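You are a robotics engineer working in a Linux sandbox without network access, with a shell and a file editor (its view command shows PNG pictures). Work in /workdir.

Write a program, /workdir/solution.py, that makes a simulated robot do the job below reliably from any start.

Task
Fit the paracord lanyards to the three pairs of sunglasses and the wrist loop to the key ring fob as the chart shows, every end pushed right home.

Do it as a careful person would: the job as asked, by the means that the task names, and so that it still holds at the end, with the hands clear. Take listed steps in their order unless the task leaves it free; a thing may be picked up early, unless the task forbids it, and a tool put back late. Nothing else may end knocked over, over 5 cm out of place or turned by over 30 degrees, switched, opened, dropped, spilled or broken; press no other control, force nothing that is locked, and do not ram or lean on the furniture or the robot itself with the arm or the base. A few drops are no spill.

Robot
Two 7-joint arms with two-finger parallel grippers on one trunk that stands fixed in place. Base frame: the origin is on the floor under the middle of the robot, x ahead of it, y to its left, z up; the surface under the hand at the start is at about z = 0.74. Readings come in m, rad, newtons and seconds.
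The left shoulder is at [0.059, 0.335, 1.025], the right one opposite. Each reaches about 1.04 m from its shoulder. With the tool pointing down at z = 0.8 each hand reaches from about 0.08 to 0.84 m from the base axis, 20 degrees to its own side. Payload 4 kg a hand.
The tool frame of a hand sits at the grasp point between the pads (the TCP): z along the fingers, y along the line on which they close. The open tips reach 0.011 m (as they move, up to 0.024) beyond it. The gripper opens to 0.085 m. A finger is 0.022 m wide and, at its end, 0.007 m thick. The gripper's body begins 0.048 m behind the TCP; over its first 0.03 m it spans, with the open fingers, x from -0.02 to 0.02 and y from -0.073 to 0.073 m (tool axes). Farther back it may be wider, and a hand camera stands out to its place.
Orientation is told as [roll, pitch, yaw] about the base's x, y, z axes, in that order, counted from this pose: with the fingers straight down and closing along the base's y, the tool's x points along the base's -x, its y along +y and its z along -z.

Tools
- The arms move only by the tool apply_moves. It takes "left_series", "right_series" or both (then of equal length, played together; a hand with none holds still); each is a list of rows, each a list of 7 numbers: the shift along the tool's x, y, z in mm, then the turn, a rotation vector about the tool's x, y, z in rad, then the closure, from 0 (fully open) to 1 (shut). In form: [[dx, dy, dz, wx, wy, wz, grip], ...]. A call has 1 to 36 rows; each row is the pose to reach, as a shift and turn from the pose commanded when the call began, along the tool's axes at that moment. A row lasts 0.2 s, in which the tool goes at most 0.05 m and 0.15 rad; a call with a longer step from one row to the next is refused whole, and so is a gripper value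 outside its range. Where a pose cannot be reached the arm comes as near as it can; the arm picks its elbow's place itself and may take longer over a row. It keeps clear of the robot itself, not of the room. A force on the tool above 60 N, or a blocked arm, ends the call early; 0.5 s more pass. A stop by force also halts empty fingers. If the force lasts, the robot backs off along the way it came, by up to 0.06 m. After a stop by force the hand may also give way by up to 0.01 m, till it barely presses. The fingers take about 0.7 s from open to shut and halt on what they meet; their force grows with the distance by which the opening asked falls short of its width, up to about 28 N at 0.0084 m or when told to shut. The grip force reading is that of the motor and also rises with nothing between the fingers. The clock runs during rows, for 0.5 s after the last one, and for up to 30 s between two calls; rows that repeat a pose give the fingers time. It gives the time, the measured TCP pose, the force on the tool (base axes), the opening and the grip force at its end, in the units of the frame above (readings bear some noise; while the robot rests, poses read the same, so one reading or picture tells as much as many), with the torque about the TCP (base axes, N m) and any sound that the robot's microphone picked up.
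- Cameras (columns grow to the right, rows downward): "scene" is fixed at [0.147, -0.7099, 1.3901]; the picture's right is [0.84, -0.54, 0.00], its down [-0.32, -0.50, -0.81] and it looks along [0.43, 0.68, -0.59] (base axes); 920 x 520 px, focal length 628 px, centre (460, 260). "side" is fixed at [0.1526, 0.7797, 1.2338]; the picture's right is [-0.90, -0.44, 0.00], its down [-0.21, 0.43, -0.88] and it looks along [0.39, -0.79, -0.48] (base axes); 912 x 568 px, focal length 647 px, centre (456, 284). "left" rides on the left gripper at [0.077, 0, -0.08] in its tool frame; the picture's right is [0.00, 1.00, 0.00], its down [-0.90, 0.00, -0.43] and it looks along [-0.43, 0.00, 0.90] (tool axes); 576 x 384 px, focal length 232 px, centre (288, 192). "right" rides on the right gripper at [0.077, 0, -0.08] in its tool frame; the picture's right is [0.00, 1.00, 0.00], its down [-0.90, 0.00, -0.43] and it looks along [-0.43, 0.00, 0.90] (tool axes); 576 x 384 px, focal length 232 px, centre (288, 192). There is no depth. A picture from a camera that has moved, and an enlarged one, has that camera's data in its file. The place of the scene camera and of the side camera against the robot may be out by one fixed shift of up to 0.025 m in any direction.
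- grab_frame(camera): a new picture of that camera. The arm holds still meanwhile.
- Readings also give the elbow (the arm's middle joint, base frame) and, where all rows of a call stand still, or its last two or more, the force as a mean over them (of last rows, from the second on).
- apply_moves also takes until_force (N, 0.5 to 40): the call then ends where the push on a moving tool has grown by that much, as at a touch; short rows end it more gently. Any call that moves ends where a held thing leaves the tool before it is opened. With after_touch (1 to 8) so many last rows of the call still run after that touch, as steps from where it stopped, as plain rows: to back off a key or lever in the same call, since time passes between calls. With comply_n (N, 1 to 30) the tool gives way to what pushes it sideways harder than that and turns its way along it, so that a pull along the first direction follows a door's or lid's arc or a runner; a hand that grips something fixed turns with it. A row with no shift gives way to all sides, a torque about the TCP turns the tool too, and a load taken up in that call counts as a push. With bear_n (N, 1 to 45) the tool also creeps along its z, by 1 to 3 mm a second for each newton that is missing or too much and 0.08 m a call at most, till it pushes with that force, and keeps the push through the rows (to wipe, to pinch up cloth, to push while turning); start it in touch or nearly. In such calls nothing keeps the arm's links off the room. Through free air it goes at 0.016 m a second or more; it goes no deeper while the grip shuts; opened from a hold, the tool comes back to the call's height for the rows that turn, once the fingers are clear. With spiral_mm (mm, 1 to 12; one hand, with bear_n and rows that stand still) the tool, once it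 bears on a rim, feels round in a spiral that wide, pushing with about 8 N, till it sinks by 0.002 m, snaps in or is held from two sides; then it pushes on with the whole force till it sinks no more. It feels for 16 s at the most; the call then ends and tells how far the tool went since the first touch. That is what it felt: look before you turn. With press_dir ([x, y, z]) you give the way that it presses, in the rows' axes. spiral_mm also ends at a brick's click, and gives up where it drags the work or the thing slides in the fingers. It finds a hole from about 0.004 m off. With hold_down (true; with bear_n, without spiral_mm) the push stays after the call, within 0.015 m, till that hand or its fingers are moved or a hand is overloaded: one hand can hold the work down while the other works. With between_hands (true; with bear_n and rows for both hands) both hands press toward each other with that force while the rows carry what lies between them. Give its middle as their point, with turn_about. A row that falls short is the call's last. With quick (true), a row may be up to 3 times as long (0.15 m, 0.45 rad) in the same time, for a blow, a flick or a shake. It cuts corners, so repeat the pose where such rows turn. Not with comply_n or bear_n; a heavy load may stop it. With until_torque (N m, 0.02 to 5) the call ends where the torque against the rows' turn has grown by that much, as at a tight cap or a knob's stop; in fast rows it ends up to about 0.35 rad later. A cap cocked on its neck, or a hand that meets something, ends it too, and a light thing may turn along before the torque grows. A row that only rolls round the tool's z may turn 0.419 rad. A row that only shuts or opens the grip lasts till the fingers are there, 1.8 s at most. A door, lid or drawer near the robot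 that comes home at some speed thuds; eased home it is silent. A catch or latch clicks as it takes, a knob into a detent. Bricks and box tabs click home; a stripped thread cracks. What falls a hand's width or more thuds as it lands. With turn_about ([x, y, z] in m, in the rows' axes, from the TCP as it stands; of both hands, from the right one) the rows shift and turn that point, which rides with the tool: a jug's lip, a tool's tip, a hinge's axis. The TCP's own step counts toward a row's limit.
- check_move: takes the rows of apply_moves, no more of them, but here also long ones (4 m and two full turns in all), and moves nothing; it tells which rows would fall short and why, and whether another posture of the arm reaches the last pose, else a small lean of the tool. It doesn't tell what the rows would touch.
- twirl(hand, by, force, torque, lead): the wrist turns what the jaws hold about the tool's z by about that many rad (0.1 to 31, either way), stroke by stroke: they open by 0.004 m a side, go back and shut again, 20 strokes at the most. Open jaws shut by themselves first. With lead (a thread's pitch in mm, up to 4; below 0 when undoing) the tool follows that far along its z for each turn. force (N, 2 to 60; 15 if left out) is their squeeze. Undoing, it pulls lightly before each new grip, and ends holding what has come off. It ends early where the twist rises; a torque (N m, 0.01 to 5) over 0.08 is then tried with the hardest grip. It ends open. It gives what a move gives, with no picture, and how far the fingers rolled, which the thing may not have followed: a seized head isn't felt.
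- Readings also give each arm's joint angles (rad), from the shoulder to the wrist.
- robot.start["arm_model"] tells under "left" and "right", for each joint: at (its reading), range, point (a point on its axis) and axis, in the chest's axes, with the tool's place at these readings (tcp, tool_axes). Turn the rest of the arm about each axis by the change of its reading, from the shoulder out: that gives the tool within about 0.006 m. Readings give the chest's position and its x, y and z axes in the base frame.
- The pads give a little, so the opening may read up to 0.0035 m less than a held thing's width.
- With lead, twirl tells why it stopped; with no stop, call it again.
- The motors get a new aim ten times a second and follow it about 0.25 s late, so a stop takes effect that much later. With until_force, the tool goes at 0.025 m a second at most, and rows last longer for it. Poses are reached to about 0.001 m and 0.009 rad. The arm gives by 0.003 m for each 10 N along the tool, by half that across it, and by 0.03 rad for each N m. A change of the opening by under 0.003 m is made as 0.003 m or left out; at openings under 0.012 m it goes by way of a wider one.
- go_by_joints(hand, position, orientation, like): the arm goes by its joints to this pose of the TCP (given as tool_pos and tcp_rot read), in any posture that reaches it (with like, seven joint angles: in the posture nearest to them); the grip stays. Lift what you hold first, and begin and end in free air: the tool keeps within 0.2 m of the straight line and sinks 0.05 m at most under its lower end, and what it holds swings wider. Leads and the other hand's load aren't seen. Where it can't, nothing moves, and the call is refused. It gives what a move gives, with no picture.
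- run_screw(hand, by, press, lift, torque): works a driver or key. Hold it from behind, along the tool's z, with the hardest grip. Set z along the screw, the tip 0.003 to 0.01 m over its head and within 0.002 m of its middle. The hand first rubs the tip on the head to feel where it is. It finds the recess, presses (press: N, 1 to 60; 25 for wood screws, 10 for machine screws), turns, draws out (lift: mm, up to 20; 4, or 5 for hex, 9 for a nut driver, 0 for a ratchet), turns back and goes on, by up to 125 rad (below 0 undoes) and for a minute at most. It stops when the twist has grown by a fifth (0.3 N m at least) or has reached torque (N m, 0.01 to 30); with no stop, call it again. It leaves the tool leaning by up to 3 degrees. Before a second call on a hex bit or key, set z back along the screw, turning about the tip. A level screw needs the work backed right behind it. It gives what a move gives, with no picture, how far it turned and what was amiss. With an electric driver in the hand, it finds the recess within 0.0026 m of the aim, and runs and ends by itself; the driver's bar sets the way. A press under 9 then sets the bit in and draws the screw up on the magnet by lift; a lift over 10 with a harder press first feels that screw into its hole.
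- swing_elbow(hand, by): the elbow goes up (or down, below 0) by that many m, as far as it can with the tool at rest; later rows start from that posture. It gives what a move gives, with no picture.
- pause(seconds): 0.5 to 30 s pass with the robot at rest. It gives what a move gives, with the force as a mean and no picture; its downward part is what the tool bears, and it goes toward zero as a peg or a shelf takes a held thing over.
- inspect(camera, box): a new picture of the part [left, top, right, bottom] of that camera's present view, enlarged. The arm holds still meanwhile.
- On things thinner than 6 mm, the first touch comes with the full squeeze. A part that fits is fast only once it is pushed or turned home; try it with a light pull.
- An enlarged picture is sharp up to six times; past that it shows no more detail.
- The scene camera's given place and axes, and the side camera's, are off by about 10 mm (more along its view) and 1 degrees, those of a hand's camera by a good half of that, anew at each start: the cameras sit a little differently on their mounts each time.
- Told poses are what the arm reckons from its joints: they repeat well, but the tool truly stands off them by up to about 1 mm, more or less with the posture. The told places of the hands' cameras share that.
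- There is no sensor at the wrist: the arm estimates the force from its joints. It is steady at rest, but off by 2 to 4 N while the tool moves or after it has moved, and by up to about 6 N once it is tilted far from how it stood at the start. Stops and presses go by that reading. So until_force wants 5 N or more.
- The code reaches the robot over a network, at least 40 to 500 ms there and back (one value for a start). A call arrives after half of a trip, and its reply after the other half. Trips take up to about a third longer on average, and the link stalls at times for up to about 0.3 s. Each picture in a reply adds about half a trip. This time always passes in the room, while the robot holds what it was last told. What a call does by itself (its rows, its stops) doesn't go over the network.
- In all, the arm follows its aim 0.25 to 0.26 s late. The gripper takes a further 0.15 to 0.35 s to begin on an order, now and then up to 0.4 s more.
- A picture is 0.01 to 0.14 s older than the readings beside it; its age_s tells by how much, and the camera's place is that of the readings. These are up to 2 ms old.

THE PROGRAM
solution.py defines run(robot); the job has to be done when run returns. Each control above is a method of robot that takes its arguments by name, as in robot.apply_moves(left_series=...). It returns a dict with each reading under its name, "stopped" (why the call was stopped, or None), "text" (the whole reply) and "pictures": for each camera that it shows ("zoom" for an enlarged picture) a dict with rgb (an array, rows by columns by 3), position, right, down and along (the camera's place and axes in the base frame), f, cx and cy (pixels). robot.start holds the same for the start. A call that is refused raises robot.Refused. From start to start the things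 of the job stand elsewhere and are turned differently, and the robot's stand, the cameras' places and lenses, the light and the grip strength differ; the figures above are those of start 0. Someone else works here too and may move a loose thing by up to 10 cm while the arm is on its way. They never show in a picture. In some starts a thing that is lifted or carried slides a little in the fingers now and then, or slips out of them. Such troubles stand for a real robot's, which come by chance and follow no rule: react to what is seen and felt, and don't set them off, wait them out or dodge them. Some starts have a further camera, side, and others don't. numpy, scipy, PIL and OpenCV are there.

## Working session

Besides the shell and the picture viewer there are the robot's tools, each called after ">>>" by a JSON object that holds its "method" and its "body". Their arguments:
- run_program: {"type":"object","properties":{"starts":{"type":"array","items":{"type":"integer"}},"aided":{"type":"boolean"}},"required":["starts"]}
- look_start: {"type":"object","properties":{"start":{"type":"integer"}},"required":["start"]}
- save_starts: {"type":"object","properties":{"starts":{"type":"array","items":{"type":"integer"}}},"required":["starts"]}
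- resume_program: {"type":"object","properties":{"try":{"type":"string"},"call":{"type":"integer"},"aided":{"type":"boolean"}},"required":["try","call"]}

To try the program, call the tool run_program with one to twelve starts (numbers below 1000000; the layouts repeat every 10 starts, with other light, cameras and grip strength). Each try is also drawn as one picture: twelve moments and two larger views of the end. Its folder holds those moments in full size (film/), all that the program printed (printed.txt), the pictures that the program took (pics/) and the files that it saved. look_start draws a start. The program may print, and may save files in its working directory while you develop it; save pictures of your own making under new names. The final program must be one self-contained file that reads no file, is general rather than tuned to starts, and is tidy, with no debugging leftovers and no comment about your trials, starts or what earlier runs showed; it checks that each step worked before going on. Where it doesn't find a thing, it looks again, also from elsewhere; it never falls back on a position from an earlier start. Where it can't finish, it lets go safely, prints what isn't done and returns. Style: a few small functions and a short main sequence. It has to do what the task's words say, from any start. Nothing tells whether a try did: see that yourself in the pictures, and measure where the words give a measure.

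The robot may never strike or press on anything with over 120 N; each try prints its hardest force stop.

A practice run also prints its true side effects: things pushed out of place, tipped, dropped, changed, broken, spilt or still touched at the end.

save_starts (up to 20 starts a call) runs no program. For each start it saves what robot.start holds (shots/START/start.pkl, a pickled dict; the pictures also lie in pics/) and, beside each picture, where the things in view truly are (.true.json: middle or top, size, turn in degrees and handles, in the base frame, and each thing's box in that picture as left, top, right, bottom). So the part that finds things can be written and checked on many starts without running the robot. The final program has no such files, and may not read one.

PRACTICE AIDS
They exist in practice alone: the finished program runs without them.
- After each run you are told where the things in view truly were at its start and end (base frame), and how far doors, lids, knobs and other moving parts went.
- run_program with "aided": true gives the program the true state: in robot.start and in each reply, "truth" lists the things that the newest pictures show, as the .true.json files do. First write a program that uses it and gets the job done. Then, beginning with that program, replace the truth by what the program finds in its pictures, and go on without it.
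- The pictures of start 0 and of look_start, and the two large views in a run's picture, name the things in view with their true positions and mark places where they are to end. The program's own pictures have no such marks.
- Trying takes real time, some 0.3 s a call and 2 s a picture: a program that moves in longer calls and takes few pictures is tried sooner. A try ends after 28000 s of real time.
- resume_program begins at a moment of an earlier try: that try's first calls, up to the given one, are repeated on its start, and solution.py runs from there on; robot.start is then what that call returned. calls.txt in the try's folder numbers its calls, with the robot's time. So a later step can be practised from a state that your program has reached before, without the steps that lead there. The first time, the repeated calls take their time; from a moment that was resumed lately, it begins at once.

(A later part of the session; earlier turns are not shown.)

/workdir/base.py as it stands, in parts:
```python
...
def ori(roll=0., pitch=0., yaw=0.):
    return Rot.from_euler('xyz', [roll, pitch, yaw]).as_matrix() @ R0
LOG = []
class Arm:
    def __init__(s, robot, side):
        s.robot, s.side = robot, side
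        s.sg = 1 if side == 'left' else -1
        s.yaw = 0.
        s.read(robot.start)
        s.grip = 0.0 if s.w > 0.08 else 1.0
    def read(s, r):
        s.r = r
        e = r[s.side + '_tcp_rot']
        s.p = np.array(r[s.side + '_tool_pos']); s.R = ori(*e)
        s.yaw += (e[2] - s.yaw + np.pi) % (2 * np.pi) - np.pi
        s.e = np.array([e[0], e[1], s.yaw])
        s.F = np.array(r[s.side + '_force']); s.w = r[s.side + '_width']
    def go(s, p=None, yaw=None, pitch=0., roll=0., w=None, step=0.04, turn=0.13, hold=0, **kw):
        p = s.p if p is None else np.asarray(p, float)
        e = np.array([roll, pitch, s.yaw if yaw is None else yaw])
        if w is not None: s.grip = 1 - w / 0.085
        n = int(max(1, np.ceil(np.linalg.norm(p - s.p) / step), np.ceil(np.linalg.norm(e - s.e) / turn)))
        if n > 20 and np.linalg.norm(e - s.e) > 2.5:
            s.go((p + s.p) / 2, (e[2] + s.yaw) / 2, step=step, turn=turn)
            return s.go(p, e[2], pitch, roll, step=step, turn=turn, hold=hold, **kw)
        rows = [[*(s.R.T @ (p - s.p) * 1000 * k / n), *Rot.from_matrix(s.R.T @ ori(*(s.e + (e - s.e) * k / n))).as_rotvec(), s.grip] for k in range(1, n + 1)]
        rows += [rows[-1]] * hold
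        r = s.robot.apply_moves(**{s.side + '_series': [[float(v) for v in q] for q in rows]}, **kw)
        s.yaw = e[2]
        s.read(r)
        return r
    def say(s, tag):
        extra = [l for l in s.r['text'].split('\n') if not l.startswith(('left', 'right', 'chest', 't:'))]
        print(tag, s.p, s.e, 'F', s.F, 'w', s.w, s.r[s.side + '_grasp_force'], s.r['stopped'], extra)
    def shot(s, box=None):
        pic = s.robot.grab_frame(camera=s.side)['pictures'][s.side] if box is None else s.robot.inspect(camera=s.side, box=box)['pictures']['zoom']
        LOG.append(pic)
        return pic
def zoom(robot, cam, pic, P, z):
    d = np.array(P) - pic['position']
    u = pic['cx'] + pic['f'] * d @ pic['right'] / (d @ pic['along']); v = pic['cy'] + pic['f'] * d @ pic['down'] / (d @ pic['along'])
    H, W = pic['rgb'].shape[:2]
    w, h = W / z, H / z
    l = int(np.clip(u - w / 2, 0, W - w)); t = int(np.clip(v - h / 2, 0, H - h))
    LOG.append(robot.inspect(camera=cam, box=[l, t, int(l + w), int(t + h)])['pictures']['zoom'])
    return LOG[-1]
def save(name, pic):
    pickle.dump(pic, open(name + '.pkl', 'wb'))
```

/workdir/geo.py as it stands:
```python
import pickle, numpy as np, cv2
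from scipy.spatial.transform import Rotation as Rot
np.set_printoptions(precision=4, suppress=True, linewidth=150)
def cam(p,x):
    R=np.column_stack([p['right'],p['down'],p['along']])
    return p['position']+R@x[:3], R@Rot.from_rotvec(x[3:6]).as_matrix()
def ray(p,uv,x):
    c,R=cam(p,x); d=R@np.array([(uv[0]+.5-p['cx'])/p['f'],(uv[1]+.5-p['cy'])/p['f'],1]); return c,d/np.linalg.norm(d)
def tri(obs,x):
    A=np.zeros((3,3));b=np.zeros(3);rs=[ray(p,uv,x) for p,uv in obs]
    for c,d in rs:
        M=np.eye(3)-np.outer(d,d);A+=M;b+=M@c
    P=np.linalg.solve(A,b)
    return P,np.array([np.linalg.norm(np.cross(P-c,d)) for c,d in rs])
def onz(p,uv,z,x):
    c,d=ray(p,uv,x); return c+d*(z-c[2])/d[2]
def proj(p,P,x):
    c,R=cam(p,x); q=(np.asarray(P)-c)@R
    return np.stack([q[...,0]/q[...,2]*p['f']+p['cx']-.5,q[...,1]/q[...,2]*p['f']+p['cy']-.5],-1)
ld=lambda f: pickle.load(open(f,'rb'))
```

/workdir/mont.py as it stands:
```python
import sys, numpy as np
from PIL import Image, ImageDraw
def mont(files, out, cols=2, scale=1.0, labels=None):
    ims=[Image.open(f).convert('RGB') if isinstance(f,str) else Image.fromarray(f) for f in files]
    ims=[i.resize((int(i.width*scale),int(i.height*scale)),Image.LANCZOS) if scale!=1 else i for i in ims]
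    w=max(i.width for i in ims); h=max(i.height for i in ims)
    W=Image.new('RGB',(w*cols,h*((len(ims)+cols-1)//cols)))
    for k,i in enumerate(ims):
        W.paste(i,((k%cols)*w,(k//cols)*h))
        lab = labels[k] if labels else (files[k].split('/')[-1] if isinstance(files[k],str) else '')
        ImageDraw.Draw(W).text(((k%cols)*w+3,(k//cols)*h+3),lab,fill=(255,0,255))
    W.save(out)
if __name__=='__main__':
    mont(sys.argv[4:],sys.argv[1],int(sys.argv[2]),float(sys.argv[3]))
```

View /workdir/v/a.png

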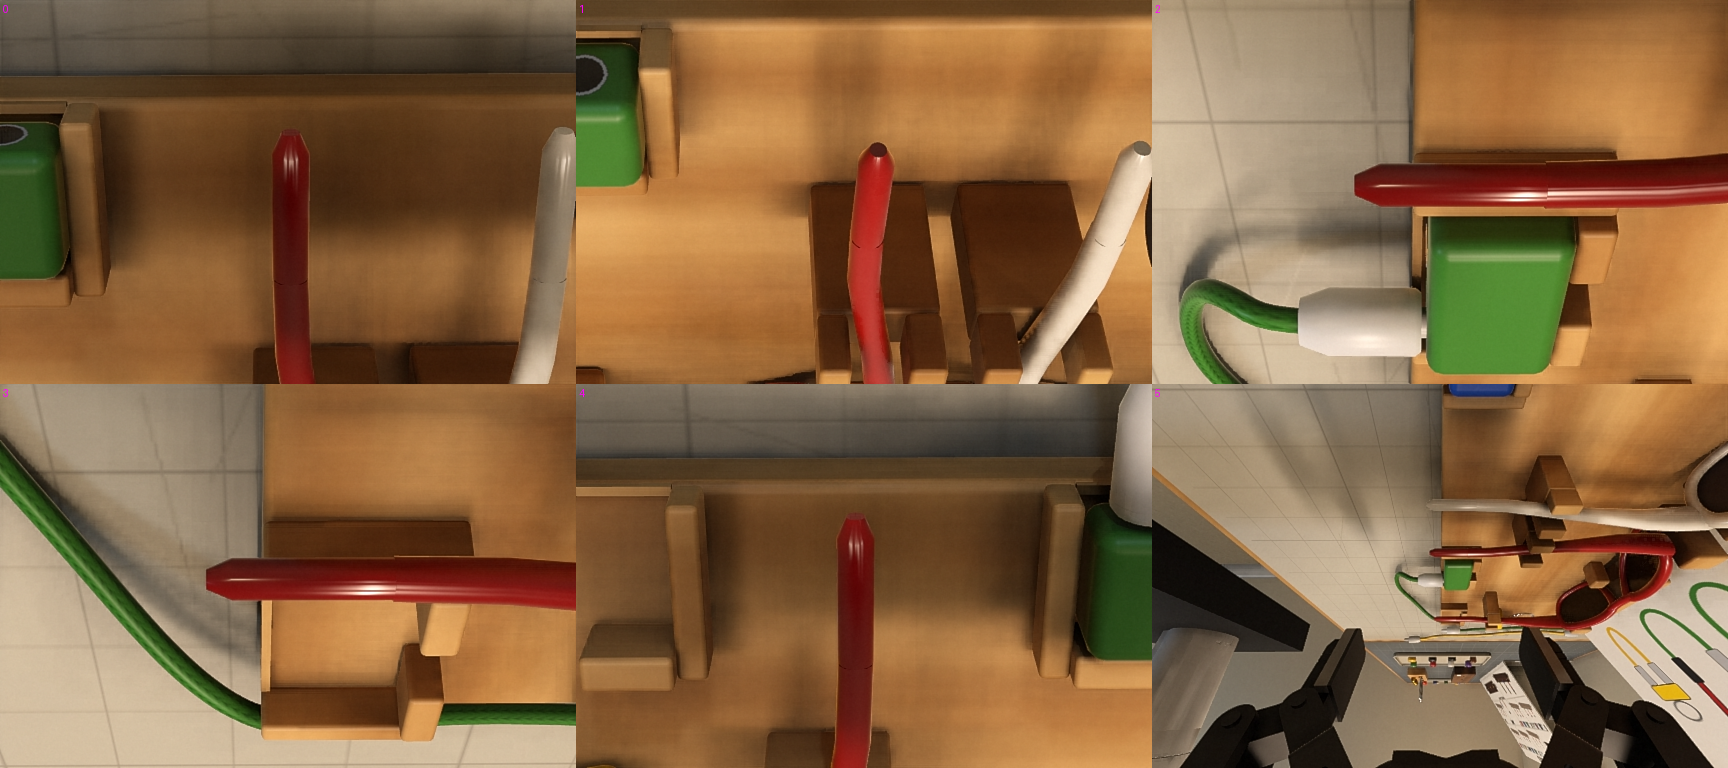

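```bash
cd /workdir; python3 -c "
from geo import *
x=np.load('v/cal6.npy')
L=ld('runs/005_start3/log.pkl')[1::2]
print(tri([(L[0],(290,131)),(L[1],(878-576,149)),(L[2],(1355-1152,186))],x))
print(tri([(L[0],(290.5,276)),(L[2],(1547-1152,184))],x))
print(tri([(L[4],(855-576,515-384)),(L[3],(207,580-384))],x))
print(tri([(L[4],(855.5-576,660-384)),(L[3],(395,579-384))],x))
for uv in [(273,200),(309,200),(281,131),(299,131),(273,152)]: print(onz(L[0],uv,0.7805,x))
print('plug')
for uv in [(1298,322),(1325,322),(1420,322),(1427,322)]: print(onz(L[2],(uv[0]-1152,uv[1]),0.760,x))
print('white',tri([(L[0],(562,131)),(L[1],(1142-576,148))],x))
log=ld('runs/003_start3/log.pkl')
z=log[14][2]
print('fob')
for zz in (0.765,0.767,0.769):
  print([onz(z[1],uv,zz,x) for uv in [(226,1432-1152),(455,1381-1152),(473,1505-1152)]])
print('cradle',[onz(z[1],uv,0.762,x) for uv in [(273,1207-1152),(362,1207-1152),(447,1207-1152),(537,1207-1152),(273,1243-1152),(245,1200-1152),(565,1200-1152)]])
a=log[12][2]
print(tri([(a[1],(711-576,476-384)),(ld('runs/002_start3/topz-0.2.pkl'),(310,709-384))],x))
print(tri([(a[2],(1405-1152,484-384)),(ld('runs/002_start3/topz-0.2.pkl'),(258,716-384))],x))
"
```

```text
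(array([ 0.4685, -0.0286,  0.7802]), array([0.0001, 0.0004, 0.0003]))
(array([ 0.4907, -0.0286,  0.7801]), array([0.0001, 0.0001]))
(array([ 0.4688, -0.1408,  0.7803]), array([0.0003, 0.0003]))
(array([ 0.4908, -0.1407,  0.7803]), array([0.0003, 0.0003]))
[ 0.4785 -0.031   0.7805]
[ 0.4785 -0.0262  0.7805]
[ 0.4683 -0.0299  0.7805]
[ 0.4683 -0.0276  0.7805]
[ 0.4713 -0.031   0.7805]
plug
[ 0.4559 -0.0974  0.76  ]
[ 0.4606 -0.0974  0.76  ]
[ 0.4773 -0.0975  0.76  ]
[ 0.4785 -0.0975  0.76  ]
white (array([0.4687, 0.0074, 0.7798]), array([0.0003, 0.0003]))
fob
[array([ 0.5351, -0.222 ,  0.765 ]), array([ 0.5269, -0.1818,  0.765 ]), array([ 0.5481, -0.1775,  0.765 ])]
[array([ 0.5348, -0.2218,  0.767 ]), array([ 0.5268, -0.182 ,  0.767 ]), array([ 0.5477, -0.1778,  0.767 ])]
[array([ 0.5346, -0.2215,  0.769 ]), array([ 0.5266, -0.1822,  0.769 ]), array([ 0.5474, -0.1781,  0.769 ])]
cradle [array([ 0.5004, -0.2124,  0.762 ]), array([ 0.5004, -0.1978,  0.762 ]), array([ 0.5005, -0.1839,  0.762 ]), array([ 0.5005, -0.169 ,  0.762 ]), array([ 0.5056, -0.2126,  0.762 ]), array([ 0.4994, -0.217 ,  0.762 ]), array([ 0.4996, -0.1645,  0.762 ])]
(array([ 0.5306, -0.1901,  0.759 ]), array([0.0003, 0.0003]))
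(array([ 0.5336, -0.2141,  0.7599]), array([0., 0.]))
```

```bash
cd /workdir; python3 - <<'EOF'
s=open('base.py').read()
s=s.replace("""        s.read(robot.start)
""","""        s.read(robot.start); s.cp, s.ce = s.p.copy(), s.e.copy()
""")
a=s.index("    def go("); b=s.index("    def say(")
s=s[:a]+'''    def go(s, p=None, yaw=None, pitch=0., roll=0., w=None, step=0.04, turn=0.13, hold=0, **kw):
        p = s.cp if p is None else np.asarray(p, float)
        e = np.array([roll, pitch, s.ce[2] if yaw is None else yaw])
        if w is not None: s.grip = 1 - w / 0.085
        n = int(max(1, np.ceil(np.linalg.norm(p - s.cp) / step), np.ceil(np.linalg.norm(e - s.ce) / turn)))
        if n > 20 and np.linalg.norm(e - s.ce) > 2.5:
            s.go((p + s.cp) / 2, (e[2] + s.ce[2]) / 2, step=step, turn=turn)
            return s.go(p, e[2], pitch, roll, step=step, turn=turn, hold=hold, **kw)
        R = ori(*s.ce)
        rows = [[*(R.T @ (p - s.cp) * 1000 * k / n), *Rot.from_matrix(R.T @ ori(*(s.ce + (e - s.ce) * k / n))).as_rotvec(), s.grip] for k in range(1, n + 1)]
        rows += [rows[-1]] * hold
        r = s.robot.apply_moves(**{s.side + '_series': [[float(v) for v in q] for q in rows]}, **kw)
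        s.yaw = e[2]
        s.read(r)
        s.cp, s.ce = (s.p.copy(), s.e.copy()) if r['stopped'] or 'bear_n' in kw else (p.copy(), e.copy())
        return r
'''+s[b:]
s=s.replace("print(tag, s.p, s.e, 'F', s.F, 'w', s.w, s.r[s.side + '_grasp_force'], s.r['stopped'], extra)","print(tag, s.p, ((s.cp - s.p) * 1000).round(1), 'F', s.F, 'w', s.w, extra)")
open('base.py','w').write(s)
EOF
cat base.py > solution.py; cat >> solution.py <<'EOF'
def run(robot):
    L, A = Arm(robot, 'left'), Arm(robot, 'right')
    side = robot.grab_frame(camera='side')['pictures']['side']
    yaw = np.radians(-12); u = np.array([np.cos(yaw), np.sin(yaw), 0])
    P = np.array([0.597, -0.248, 0.7654]) - 0.004 * u
    A.go(P + [0, 0, 0.08], yaw, w=0.026)
    A.go(P, yaw, hold=2); A.say('low')
    A.go(w=0.0); A.say('shut')
    A.go(P + [0, 0, 0.03])
    A.shot([216, 200, 360, 296])
    A.go([0.50, -0.26, 0.80], 0)
    A.go([0.40, -0.2, 0.80], 0)
    A.go([0.40, -0.03, 0.80], 0)
    A.shot()
    A.go([0.444, -0.0286, 0.7996], 0.0, hold=2); A.say('pre')
    A.shot([216, 200, 360, 296])
    zoom(robot, 'side', side, A.p + [0.02, 0, -0.02], 6)
    for k in range(20):
        A.go(A.cp + [0.002, 0, 0], hold=2); A.say('push')
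        if abs(A.F[0]) > 24: break
    A.shot([216, 200, 360, 296])
    zoom(robot, 'side', side, A.p + [0.02, 0, -0.02], 6)
    for k in range(5):
        A.go(A.cp - [0.004, 0, 0], hold=2); A.say('back')
        if A.F[0] > 2: break
    A.go(w=0.018); A.say('open')
    A.go(A.cp + [-0.003, 0, 0.06])
    zoom(robot, 'side', side, A.p + [0.0, 0, -0.08], 3)
    A.go([0.49, -0.03, 0.83], w=0.085)
    A.shot([216, 120, 360, 216])
    save('log', LOG)
EOF
```

```text
(no output)
```

>>> {"method": "resume_program", "body": {"try": "005_start3", "call": 59}}

```text
start 3: the program ran to its end; ended at 111 s after 45 calls; force stops 0; side effects: none; picture: runs/006_start3/film.png
truly, at the start (base frame, m): orange lanyard cord middle [0.601, 0.336, 0.743]; orange cord sleeve middle [0.749, 0.344, 0.746], turned -95.0 degrees; orange cord plug middle [0.452, 0.329, 0.746], turned -86.0 degrees; orange lanyard cord middle [0.502, 0.382, 0.743]; orange cord plug middle [0.353, 0.385, 0.746], turned -91.0 degrees; orange cord sleeve middle [0.652, 0.379, 0.746], turned -90.0 degrees; blue lanyard cord middle [0.536, 0.358, 0.744]; blue cord sleeve middle [0.658, 0.403, 0.749], turned 4.0 degrees; blue cord plug middle [0.389, 0.349, 0.746], turned -78.0 degrees; blue lanyard cord middle [0.538, 0.292, 0.743]; blue cord plug middle [0.389, 0.292, 0.746], turned -90.0 degrees; blue cord sleeve middle [0.688, 0.29, 0.746], turned -90.0 degrees; green lanyard cord middle [0.515, -0.248, 0.743]; green cord sleeve middle [0.665, -0.257, 0.746], turned -94.0 degrees; green cord plug middle [0.366, -0.237, 0.746], turned -94.0 degrees; green lanyard cord middle [0.641, -0.291, 0.743]
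truly, at the end (base frame, m): orange lanyard cord middle [0.601, 0.336, 0.743]; orange cord sleeve middle [0.749, 0.344, 0.746], turned -95.0 degrees; orange cord plug middle [0.452, 0.329, 0.746], turned -86.0 degrees; orange lanyard cord middle [0.502, 0.382, 0.743]; orange cord plug middle [0.353, 0.385, 0.746], turned -91.0 degrees; orange cord sleeve middle [0.652, 0.379, 0.746], turned -90.0 degrees; blue lanyard cord middle [0.536, 0.358, 0.744]; blue cord sleeve middle [0.658, 0.403, 0.749], turned 4.0 degrees; blue cord plug middle [0.389, 0.349, 0.746], turned -78.0 degrees; blue lanyard cord middle [0.538, 0.292, 0.743]; blue cord plug middle [0.389, 0.292, 0.746], turned -90.0 degrees; blue cord sleeve middle [0.688, 0.29, 0.746], turned -90.0 degrees; green lanyard cord middle [0.408, -0.046, 0.751]; green cord sleeve middle [0.467, -0.028, 0.779], turned -91.0 degrees; green cord plug middle [0.471, -0.097, 0.76], turned 90.0 degrees; green lanyard cord middle [0.641, -0.291, 0.743]
low [ 0.5936 -0.2465  0.7694] [-0.5 -0.7 -4. ] F [-2.2 -1.4  8.2] w 0.0263 []
shut [ 0.5933 -0.2449  0.766 ] [-0.2 -2.3 -0.6] F [0.4 2.5 3. ] w 0.0111 []
pre [ 0.4441 -0.0281  0.7996] [-0.1 -0.5  0. ] F [-1.1  0.6 -0.7] w 0.0118 []
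push [ 0.4462 -0.0285  0.7995] [-0.2 -0.1  0.1] F [-0.4  0.5 -0.6] w 0.0118 []
push [ 0.4478 -0.0287  0.7999] [ 0.2  0.1 -0.3] F [-0.1 -0.9 -0.9] w 0.0118 []
push [ 0.4501 -0.0279  0.8001] [-0.1 -0.7 -0.5] F [-1.7  0.4 -0.8] w 0.0118 []
push [ 0.4524 -0.0281  0.7999] [-0.4 -0.5 -0.3] F [-0.4  0.2 -1.6] w 0.0118 []
push [ 0.454  -0.0276  0.7999] [ 0.  -1.  -0.3] F [-0.9 -1.1 -1.4] w 0.0118 []
push [ 0.4548 -0.0277  0.8001] [ 1.2 -0.9 -0.5] F [-2.4  0.1 -1.9] w 0.0118 []
push [ 0.4552 -0.0263  0.8   ] [ 2.8 -2.3 -0.4] F [-4.5  2.7 -1.3] w 0.0118 []
push [ 0.4568 -0.0261  0.7996] [ 3.2 -2.5  0. ] F [-5.   2.8 -0.8] w 0.0118 []
push [ 0.4594 -0.0263  0.7994] [ 2.6 -2.3  0.2] F [-3.9  2.1 -0.5] w 0.0118 []
push [ 0.4603 -0.026   0.7993] [ 3.7 -2.6  0.3] F [-6.1  2.7 -1.8] w 0.0118 []
push [ 0.4615 -0.0254  0.7993] [ 4.5 -3.2  0.3] F [-6.5  3.4 -0.7] w 0.0118 []
push [ 0.462  -0.025   0.7991] [ 6.  -3.6  0.5] F [-9.3  3.6 -1.2] w 0.0118 []
push [ 0.463  -0.0246  0.7993] [ 7.  -4.   0.3] F [-10.9   3.9  -0.7] w 0.0118 []
push [ 0.4672 -0.0248  0.799 ] [ 4.8 -3.8  0.6] F [-9.   4.4 -1.4] w 0.0118 ['heard: snap']
push [ 0.4675 -0.0248  0.7994] [ 6.5 -3.8  0.2] F [-11.1   5.1  -2. ] w 0.0118 []
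push [ 0.4677 -0.0247  0.799 ] [ 8.3 -3.9  0.6] F [-12.9   4.2  -0.4] w 0.0118 []
push [ 0.4683 -0.0247  0.7992] [ 9.7 -3.9  0.4] F [-15.9   4.4   0.6] w 0.0118 []
push [ 0.4684 -0.0245  0.7991] [11.6 -4.1  0.5] F [-17.3   3.6   1.2] w 0.0118 []
push [ 0.4686 -0.0245  0.7991] [13.4 -4.1  0.5] F [-19.8   4.    1.8] w 0.0118 []
push [ 0.4688 -0.0244  0.7991] [15.2 -4.2  0.5] F [-23.4   3.3   2.9] w 0.0118 []
back [ 0.4686 -0.0246  0.7989] [11.4 -4.   0.7] F [-16.7   4.4   0.7] w 0.0118 []
back [ 0.4683 -0.0247  0.7989] [ 7.7 -3.9  0.7] F [-10.5   3.9  -0.8] w 0.0118 []
back [ 0.468  -0.0249  0.7994] [ 4.  -3.7  0.2] F [-6.1  4.8 -1.2] w 0.0118 []
back [ 0.4658 -0.0265  0.7993] [ 2.2 -2.1  0.3] F [-2.8  5.  -0.8] w 0.0118 []
back [ 0.464  -0.0282  0.7998] [ 0.  -0.4 -0.2] F [-1.1  1.9 -1.1] w 0.0118 []
open [ 0.4641 -0.0283  0.7998] [-0.1 -0.3 -0.2] F [-0.1 -0.4 -1.2] w 0.0185 []
```

```bash
cd /workdir; python3 -c "
from geo import *
from mont import mont
L=ld('runs/006_start3/log.pkl')
mont([cv2.resize(p['rgb'],(576,384),interpolation=cv2.INTER_AREA) for p in L[:]],'v/a.png',3,1,[str(i) for i in range(len(L))])
"
```

```text
(no output)
```

View /workdir/v/a.png

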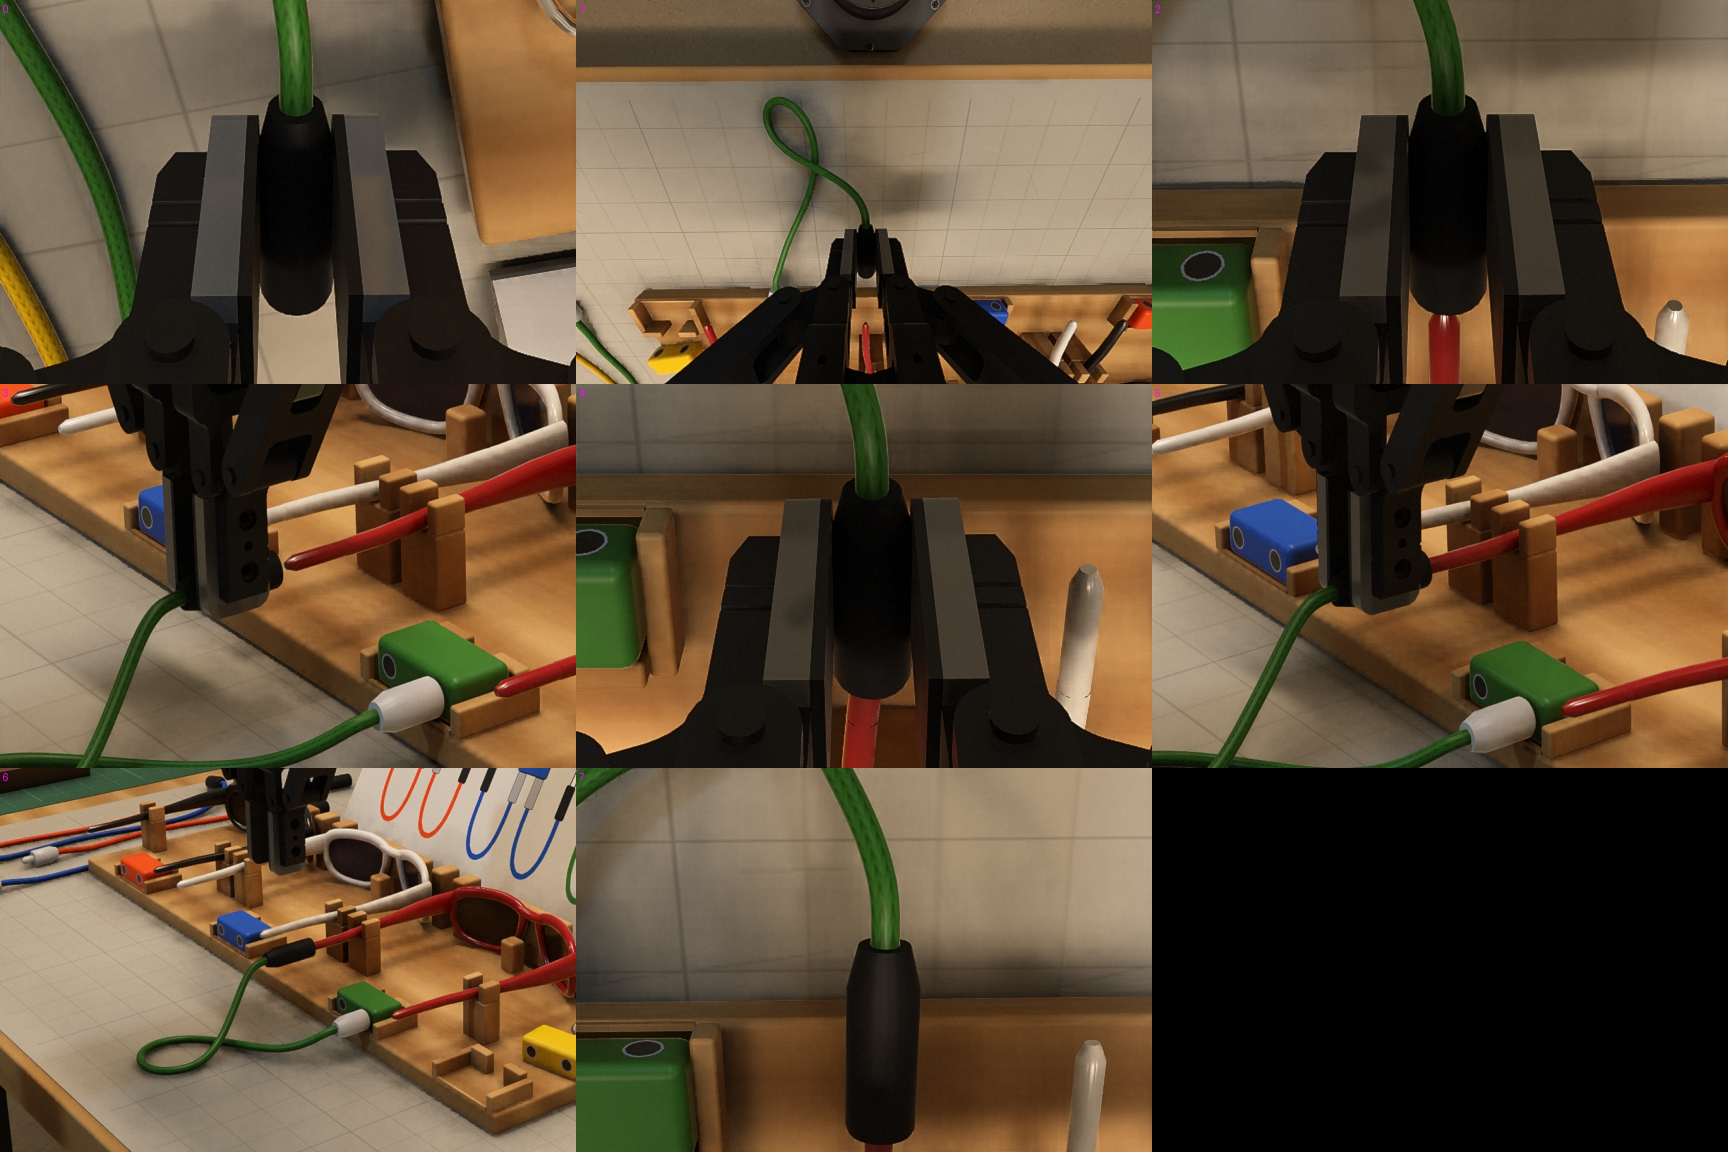

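```bash
cd /workdir; sed -n 60,72p runs/006_start3/calls.txt; sed -n 12,22p runs/004_start3/calls.txt; cat base.py > solution.py; cat >> solution.py <<'EOF'
def run(robot):
    L, A = Arm(robot, 'left'), Arm(robot, 'right')
    sleeve = A.p[2] > 0.79
    P = np.array([0.444, -0.0286, 0.7996]) if sleeve else np.array([0.450, -0.0972, 0.7790])
    for d in [(0, 4), (0, -4), (4, 0), (0, 3), (0, -3), (3, 0), (0, 2.2), (0, -2.2), (2.2, 0), (0, 1.5), (0, -1.5), (1.5, 0)]:
        Q = P + [0, d[0] / 1000, d[1] / 1000]
        A.go(Q, 0., hold=1)
        A.go(Q + [0.034 if sleeve else 0.026, 0, 0], 0., step=0.001, until_force=20)
        print(d, A.p, A.F, 'snap' in A.r['text'], A.r['stopped'] and A.r['stopped'][:18])
        if 'snap' in A.r['text']: break
        A.shot([216, 200, 360, 296])
        A.go([Q[0], A.cp[1], A.cp[2]], 0.)
    A.shot([216, 200, 360, 296])
    save('log', LOG)
EOF
```

```text
60 65.1 s grab_frame
61 66.9 s apply_moves
62 68.3 s apply_moves
63 69.7 s apply_moves
64 71.2 s apply_moves
65 71.3 s inspect
66 72.5 s apply_moves
67 73.7 s apply_moves
68 75.3 s apply_moves
69 75.4 s grab_frame
70 76.8 s apply_moves
71 76.9 s inspect
72 77.0 s inspect
12 16.2 s inspect
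13 19.5 s apply_moves
14 23.1 s apply_moves
15 23.1 s grab_frame
16 23.3 s inspect
17 23.4 s inspect
18 24.7 s apply_moves
19 25.9 s apply_moves
20 25.9 s inspect
21 26.1 s inspect
22 27.3 s apply_moves
```

>>> {"method": "resume_program", "body": {"try": "006_start3", "call": 70}}

```text
start 3: the program ran to its end; ended at 103 s after 11 calls; force stops 0; side effects: green cord l b is still touched; picture: runs/007_start3/film.png
truly, at the start (base frame, m): orange lanyard cord middle [0.601, 0.336, 0.743]; orange cord sleeve middle [0.749, 0.344, 0.746], turned -95.0 degrees; orange cord plug middle [0.452, 0.329, 0.746], turned -86.0 degrees; orange lanyard cord middle [0.502, 0.382, 0.743]; orange cord plug middle [0.353, 0.385, 0.746], turned -91.0 degrees; orange cord sleeve middle [0.652, 0.379, 0.746], turned -90.0 degrees; blue lanyard cord middle [0.536, 0.358, 0.744]; blue cord sleeve middle [0.658, 0.403, 0.749], turned 4.0 degrees; blue cord plug middle [0.389, 0.349, 0.746], turned -78.0 degrees; blue lanyard cord middle [0.538, 0.292, 0.743]; blue cord plug middle [0.389, 0.292, 0.746], turned -90.0 degrees; blue cord sleeve middle [0.688, 0.29, 0.746], turned -90.0 degrees; green lanyard cord middle [0.515, -0.248, 0.743]; green cord sleeve middle [0.665, -0.257, 0.746], turned -94.0 degrees; green cord plug middle [0.366, -0.237, 0.746], turned -94.0 degrees; green lanyard cord middle [0.641, -0.291, 0.743]
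truly, at the end (base frame, m): orange lanyard cord middle [0.601, 0.336, 0.743]; orange cord sleeve middle [0.749, 0.344, 0.746], turned -95.0 degrees; orange cord plug middle [0.452, 0.329, 0.746], turned -86.0 degrees; orange lanyard cord middle [0.502, 0.382, 0.743]; orange cord plug middle [0.353, 0.385, 0.746], turned -91.0 degrees; orange cord sleeve middle [0.652, 0.379, 0.746], turned -90.0 degrees; blue lanyard cord middle [0.536, 0.358, 0.744]; blue cord sleeve middle [0.658, 0.403, 0.749], turned 4.0 degrees; blue cord plug middle [0.389, 0.349, 0.746], turned -78.0 degrees; blue lanyard cord middle [0.538, 0.292, 0.743]; blue cord plug middle [0.389, 0.292, 0.746], turned -90.0 degrees; blue cord sleeve middle [0.688, 0.29, 0.746], turned -90.0 degrees; green lanyard cord middle [0.41, -0.044, 0.751]; green cord sleeve middle [0.471, -0.023, 0.779], turned -90.0 degrees; green cord plug middle [0.471, -0.097, 0.76], turned 90.0 degrees; green lanyard cord middle [0.641, -0.291, 0.743]
(0, 4) [ 0.4541 -0.0264  0.8024] [-0.9  0.4  0.1] False stopped in row 24 
(0, -4) [ 0.4639 -0.0266  0.7925] [-3.  -0.4 -0.5] False stopped in row 34 
(4, 0) [ 0.4681 -0.0234  0.7987] [-17.4  -0.1   1. ] True None
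```

>>> {"method": "resume_program", "body": {"try": "004_start3", "call": 19}}

```text
start 3: the program ran to its end; ended at 59 s after 19 calls; force stops 0; side effects: green cord l a is still touched; picture: runs/008_start3/film.png
truly, at the start (base frame, m): orange lanyard cord middle [0.601, 0.336, 0.743]; orange cord sleeve middle [0.749, 0.344, 0.746], turned -95.0 degrees; orange cord plug middle [0.452, 0.329, 0.746], turned -86.0 degrees; orange lanyard cord middle [0.502, 0.382, 0.743]; orange cord plug middle [0.353, 0.385, 0.746], turned -91.0 degrees; orange cord sleeve middle [0.652, 0.379, 0.746], turned -90.0 degrees; blue lanyard cord middle [0.536, 0.358, 0.744]; blue cord sleeve middle [0.658, 0.403, 0.749], turned 4.0 degrees; blue cord plug middle [0.389, 0.349, 0.746], turned -78.0 degrees; blue lanyard cord middle [0.538, 0.292, 0.743]; blue cord plug middle [0.389, 0.292, 0.746], turned -90.0 degrees; blue cord sleeve middle [0.688, 0.29, 0.746], turned -90.0 degrees; green lanyard cord middle [0.515, -0.248, 0.743]; green cord sleeve middle [0.665, -0.257, 0.746], turned -94.0 degrees; green cord plug middle [0.366, -0.237, 0.746], turned -94.0 degrees; green lanyard cord middle [0.641, -0.291, 0.743]
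truly, at the end (base frame, m): orange lanyard cord middle [0.601, 0.336, 0.743]; orange cord sleeve middle [0.749, 0.344, 0.746], turned -95.0 degrees; orange cord plug middle [0.452, 0.329, 0.746], turned -86.0 degrees; orange lanyard cord middle [0.502, 0.382, 0.743]; orange cord plug middle [0.353, 0.385, 0.746], turned -91.0 degrees; orange cord sleeve middle [0.652, 0.379, 0.746], turned -90.0 degrees; blue lanyard cord middle [0.536, 0.358, 0.744]; blue cord sleeve middle [0.658, 0.403, 0.749], turned 4.0 degrees; blue cord plug middle [0.389, 0.349, 0.746], turned -78.0 degrees; blue lanyard cord middle [0.538, 0.292, 0.743]; blue cord plug middle [0.389, 0.292, 0.746], turned -90.0 degrees; blue cord sleeve middle [0.688, 0.29, 0.746], turned -90.0 degrees; green lanyard cord middle [0.48, -0.19, 0.744]; green cord sleeve middle [0.597, -0.248, 0.746], turned -102.0 degrees; green cord plug middle [0.47, -0.097, 0.759], turned 90.0 degrees; green lanyard cord middle [0.641, -0.291, 0.743]
(0, 4) [ 0.4565 -0.0973  0.7823] [-2.4 -0.7 -1.4] False stopped in row 19 
(0, -4) [ 0.4565 -0.0973  0.7753] [-1.5  0.  -0.1] False stopped in row 20 
(4, 0) [ 0.4566 -0.0928  0.7785] [ 0.1  0.3 -1.4] False stopped in row 21 
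(0, 3) [ 0.4566 -0.0972  0.7821] [-0.9 -0.5 -1.8] False stopped in row 21 
(0, -3) [ 0.4639 -0.0973  0.7774] [-2.   1.2  0.8] True stopped in row 26
```

```bash
cd /workdir; cat >> geo.py <<'EOF'
def ortho(p,x,z,box,res):
    xs=np.arange(box[1],box[0],-res); ys=np.arange(box[3],box[2],-res)
    G=np.stack(np.broadcast_arrays(xs[:,None],ys[None,:],z),-1)
    uv=proj(p,G,x).astype(np.float32)
    return cv2.remap(p['rgb'],uv[...,0],uv[...,1],cv2.INTER_CUBIC)
EOF
python3 -c "
from geo import *
from mont import mont
import json,glob
ims=[]
for s in range(20):
    d=ld(f'shots/{s}/start.pkl')
    T=json.load(open(f'shots/{s}/pics/000_left.true.json'))['things']
    print(s,T[1]['centre'],T[1]['foot_top_z'],T[1]['name'],T[2]['centre'], d['pictures']['left']['f'],d['pictures']['right']['f'],list(d['pictures']))
    if s<10:
        z=T[1]['centre'][2]
        a=ortho(d['pictures']['left'],np.zeros(6),z,(0.25,0.85,0.08,0.6),0.0015)
        b=ortho(d['pictures']['right'],np.zeros(6),z,(0.25,0.85,-0.55,0.08),0.0015)
        ims.append(np.hstack([a,b]))
mont(ims,'v/a.png',2,1,[str(i) for i in range(10)])
"
```

```text
0 [0.648, 0.386, 0.746] [0.74, 0.752] orange cord sleeve [0.348, 0.399, 0.746] 232.5 232.5 ['scene', 'right', 'left', 'side']
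1 [0.705, 0.282, 0.746] [0.74, 0.752] orange cord sleeve [0.405, 0.29, 0.746] 232.5 232.5 ['scene', 'right', 'left', 'side']
2 [0.707, 0.383, 0.746] [0.74, 0.752] orange cord sleeve [0.407, 0.395, 0.746] 232.5 232.5 ['scene', 'right', 'left', 'side']
3 [0.749, 0.344, 0.746] [0.74, 0.752] orange cord sleeve [0.452, 0.329, 0.746] 232.5 232.5 ['scene', 'right', 'left', 'side']
4 [0.606, 0.458, 0.746] [0.74, 0.752] orange cord sleeve [0.403, 0.444, 0.746] 232.5 232.5 ['scene', 'right', 'left', 'side']
5 [0.836, 0.349, 0.746] [0.74, 0.752] orange cord sleeve [0.537, 0.335, 0.746] 232.5 232.5 ['scene', 'right', 'left', 'side']
6 [0.887, 0.332, 0.746] [0.74, 0.752] orange cord sleeve [0.587, 0.337, 0.746] 232.5 232.5 ['scene', 'right', 'left', 'side']
7 [0.833, 0.334, 0.746] [0.74, 0.752] orange cord sleeve [0.533, 0.328, 0.746] 232.5 232.5 ['scene', 'right', 'left', 'side']
8 [0.794, 0.306, 0.749] [0.738, 0.76] orange cord sleeve [0.566, 0.485, 0.746] 232.5 232.5 ['scene', 'right', 'left', 'side']
9 [0.753, 0.319, 0.746] [0.74, 0.752] orange cord sleeve [0.454, 0.336, 0.746] 232.5 232.5 ['scene', 'right', 'left', 'side']
10 [0.648, 0.386, 0.746] [0.74, 0.752] orange cord sleeve [0.348, 0.399, 0.746] 232.5 232.5 ['scene', 'right', 'left', 'side']
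11 [0.705, 0.282, 0.746] [0.74, 0.752] orange cord sleeve [0.405, 0.29, 0.746] 232.5 232.5 ['scene', 'right', 'left', 'side']
12 [0.707, 0.383, 0.746] [0.74, 0.752] orange cord sleeve [0.407, 0.395, 0.746] 232.5 232.5 ['scene', 'right', 'left', 'side']
13 [0.749, 0.344, 0.746] [0.74, 0.752] orange cord sleeve [0.452, 0.329, 0.746] 232.5 232.5 ['scene', 'right', 'left', 'side']
14 [0.606, 0.458, 0.746] [0.74, 0.752] orange cord sleeve [0.403, 0.444, 0.746] 232.5 232.5 ['scene', 'right', 'left', 'side']
15 [0.836, 0.349, 0.746] [0.74, 0.752] orange cord sleeve [0.537, 0.335, 0.746] 232.5 232.5 ['scene', 'right', 'left', 'side']
16 [0.887, 0.332, 0.746] [0.74, 0.752] orange cord sleeve [0.587, 0.337, 0.746] 232.5 232.5 ['scene', 'right', 'left', 'side']
17 [0.833, 0.334, 0.746] [0.74, 0.752] orange cord sleeve [0.533, 0.329, 0.746] 232.5 232.5 ['scene', 'right', 'left', 'side']
18 [0.794, 0.306, 0.749] [0.738, 0.76] orange cord sleeve [0.566, 0.485, 0.746] 232.5 232.5 ['scene', 'right', 'left', 'side']
19 [0.753, 0.319, 0.746] [0.74, 0.752] orange cord sleeve [0.454, 0.336, 0.746] 232.5 232.5 ['scene', 'right', 'left', 'side']
```

View /workdir/v/a.png

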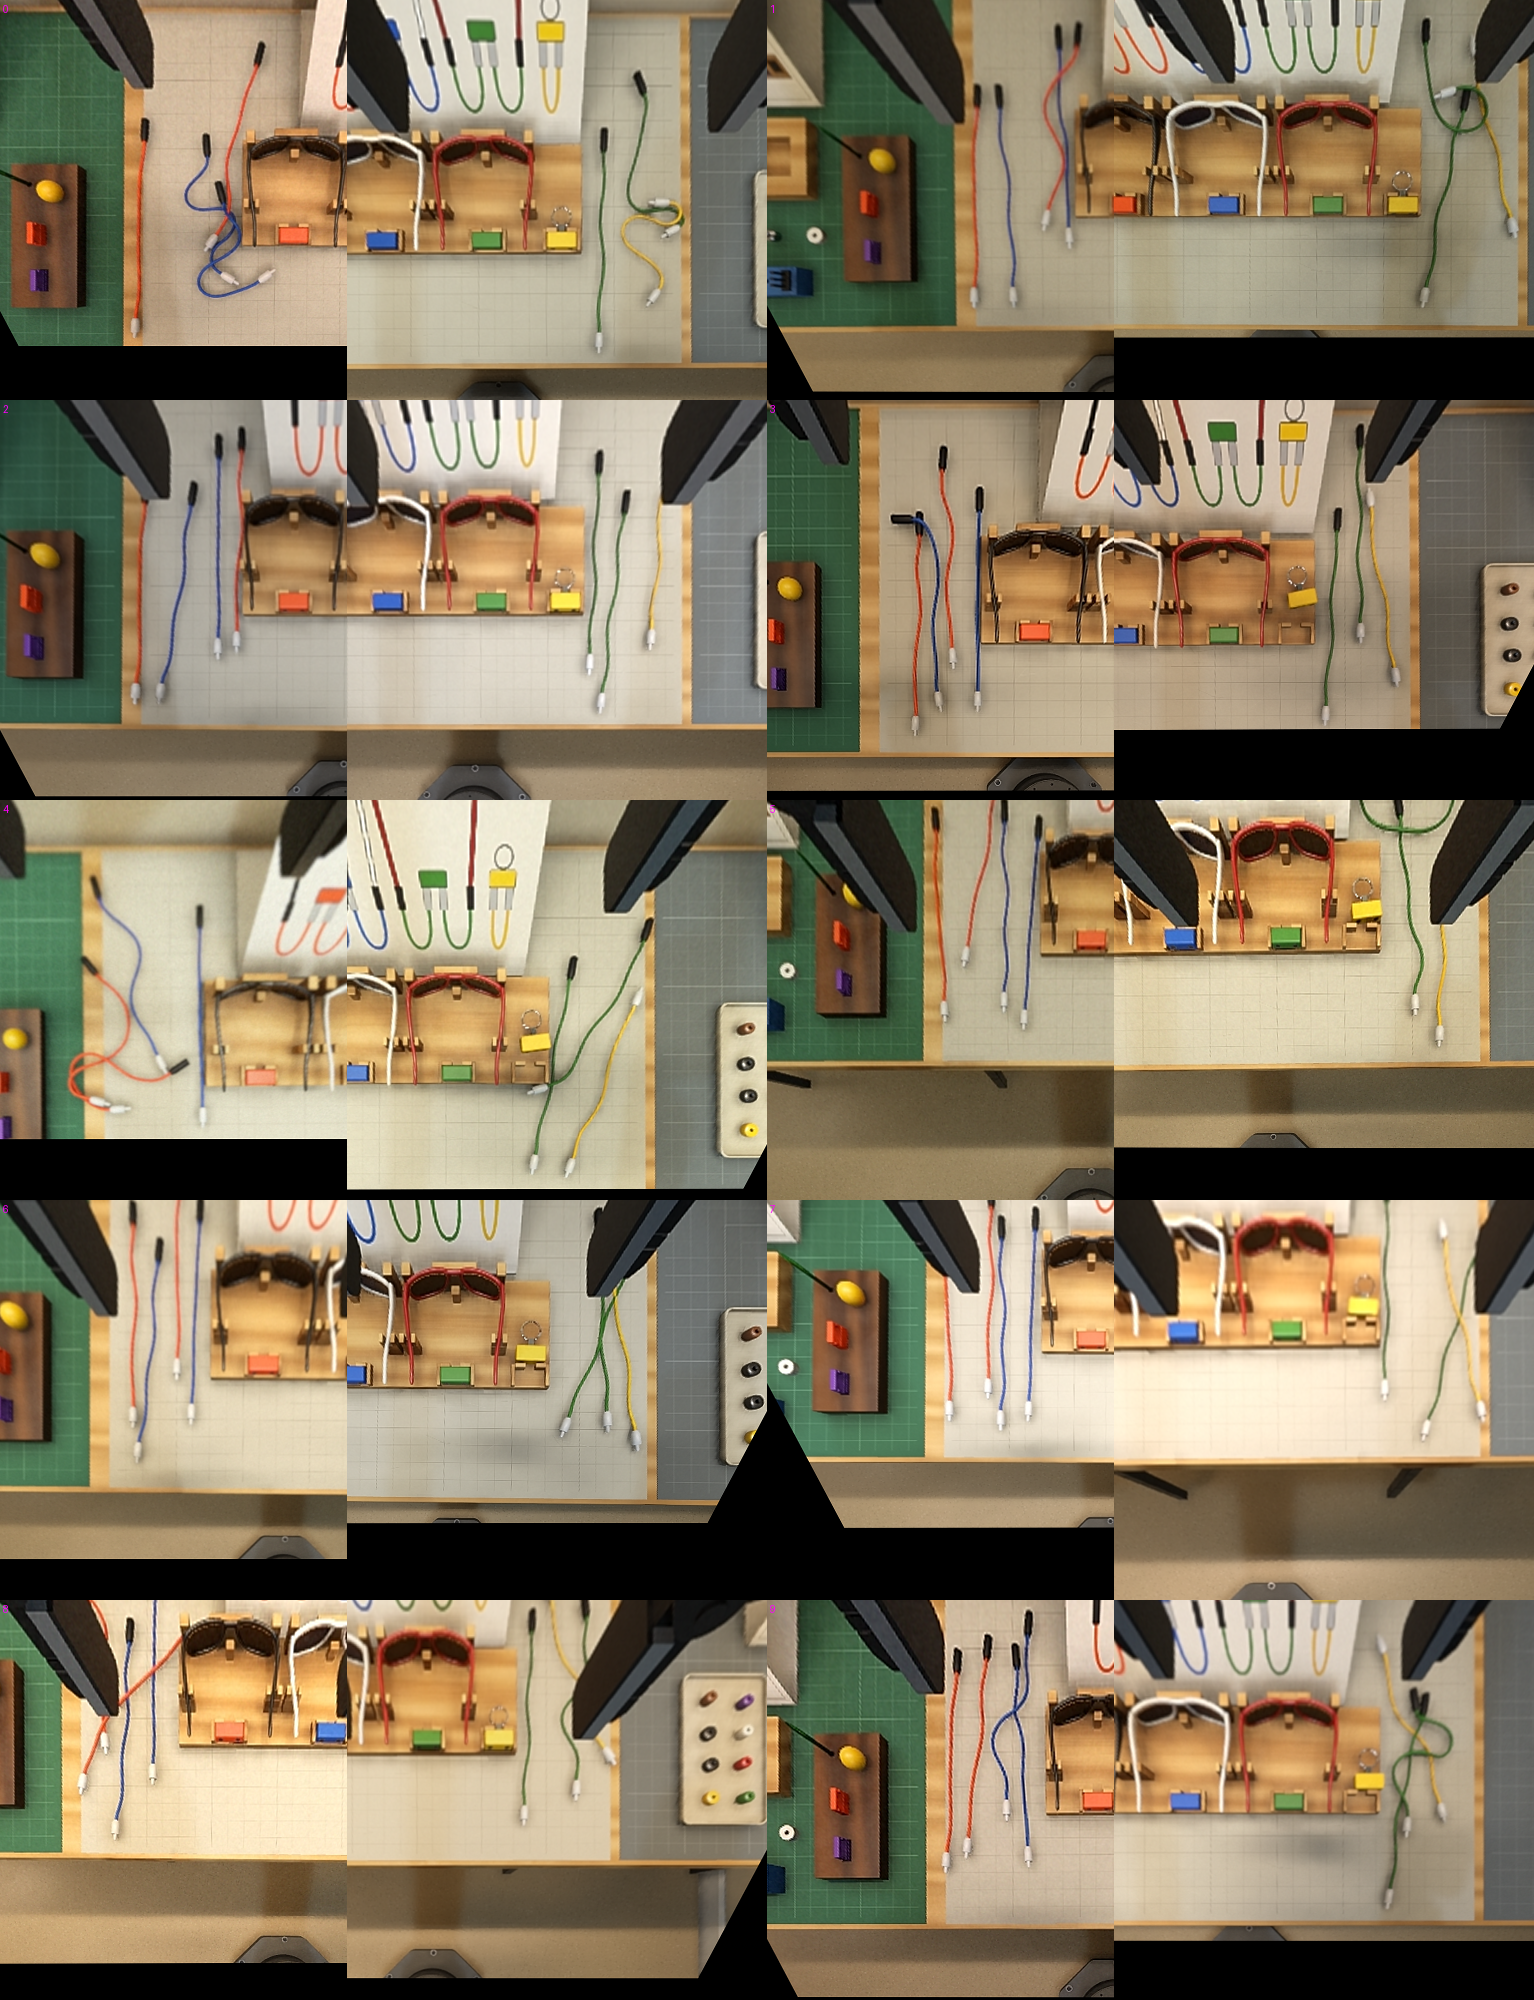

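```bash
cd /workdir; cat > colors.py <<'EOF'
from geo import *
import json
# chromaticity of blocks / cords / mat / wood, after balancing on the mat
def balance(rgb):
    im=rgb.astype(np.float32)
    px=im[:215:3,::3].reshape(-1,3)
    s=(px.max(1)-px.min(1))/(px.max(1)+1)
    ok=(s<0.33)&(px.min(1)>70)
    ref=np.median(px[ok]/px[ok].mean(1,keepdims=True),0)
    return im/ref, ref, np.median(px[ok])
for s in range(0,20):
    d=ld(f'shots/{s}/start.pkl')
    out=[]
    for c in ('left','right'):
        im,ref,v=balance(d['pictures'][c]['rgb'])
        hsv=cv2.cvtColor(im[:240]/255,cv2.COLOR_RGB2HSV)
        m=(hsv[...,1]>0.62)&(hsv[...,2]>0.2)
        h=np.histogram(hsv[...,0][m],np.arange(0,361,10))[0]
        out.append(f"{ref.round(2)} {v:.0f} "+''.join(' .:*#'[int(np.digitize(k,[5,30,100,300]))] for k in h))
    print(s,' | '.join(out))
EOF
python3 colors.py
```

```text
0 [1.13 1.01 0.86] 175 #####: . .            #. .*.       . | [1.06 1.03 0.91] 158 ####**...             *.            
1 [1.11 1.03 0.86] 148 *####   .           .#*   ..         | [1.07 1.04 0.89] 142 #####....             #.  .        .
2 [1.05 1.02 0.93] 156 *####*.               *  .*          | [1.06 1.01 0.93] 161 *##*:*                *:            
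3 [1.12 1.02 0.85] 162 #####. ..:           ##: ..          | [1.13 1.01 0.85] 142 #####: ..             #.  .        .
4 [1.06 1.03 0.91] 203 *###*:....           :#   *          | [1.07 1.04 0.89] 192 *###**.               *   .        .
5 [1.09 1.04 0.87] 177 :#:#*  ...          :#*   :.         | [1.09 1.04 0.87] 189 *#*#*: .....          #            .
6 [1.09 1.03 0.88] 199 :###** ..           .#*   *.         | [1.05 1.02 0.93] 170 *####*.....           #.  .         
7 [1.07 1.02 0.92] 209 :###*:. ..           :*   *:         | [1.09 1.01 0.9 ] 159 .:.*..                .             
8 [1.11 1.03 0.86] 223 :#*#*:.:::          .#*   ::.        | [1.11 1.02 0.87] 184 :*.**.   .            *             
9 [1.12 1.01 0.87] 166 ####**:.::.          #*:  :.         | [1.09 1.02 0.89] 161 ###***                *             
10 [1.02 1.03 0.96] 184 *####*. .   .. .   ..*:  .*          | [1.02 1.03 0.96] 185 *###*. .   .          *            .
11 [1.08 1.02 0.9 ] 167 #####*   ..          **.  :        . | [1.07 1.02 0.91] 147 *##*#:                *.           .
12 [1.07 1.01 0.92] 163 #####: ....         .##: .:        . | [1.06 1.02 0.91] 155 ####*: ..             *.  .        .
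13 [1.08 1.04 0.88] 173 #####*  ...           #: .*        : | [1.1  1.03 0.87] 150 ####**.               #.  .        .
14 [1.1  1.04 0.87] 149 ##### .. .            #. .:        . | [1.12 1.03 0.84] 156 #####:. ..            #.           .
15 [1.08 1.03 0.89] 163 *###:* ....          *#: .*          | [1.09 1.02 0.89] 158 :#:*:                 *.            
16 [1.1  1.02 0.88] 173 #.:*                :#.   .          | [1.1  1.02 0.87] 144 *##***                *.            
17 [1.12 1.03 0.85] 191 *###:*.....         :##.  :.         | [1.1  1.04 0.86] 182 *###**.....           #.            
18 [1.12 1.03 0.84] 176 :***:: . .         .:##. *:          | [1.07 1.02 0.91] 185 :*:*:.    .          .*             
19 [1.06 1.03 0.91] 157 *###**.      .     .:#*   :          | [1.07 1.02 0.91] 178 *##::*                *             
```

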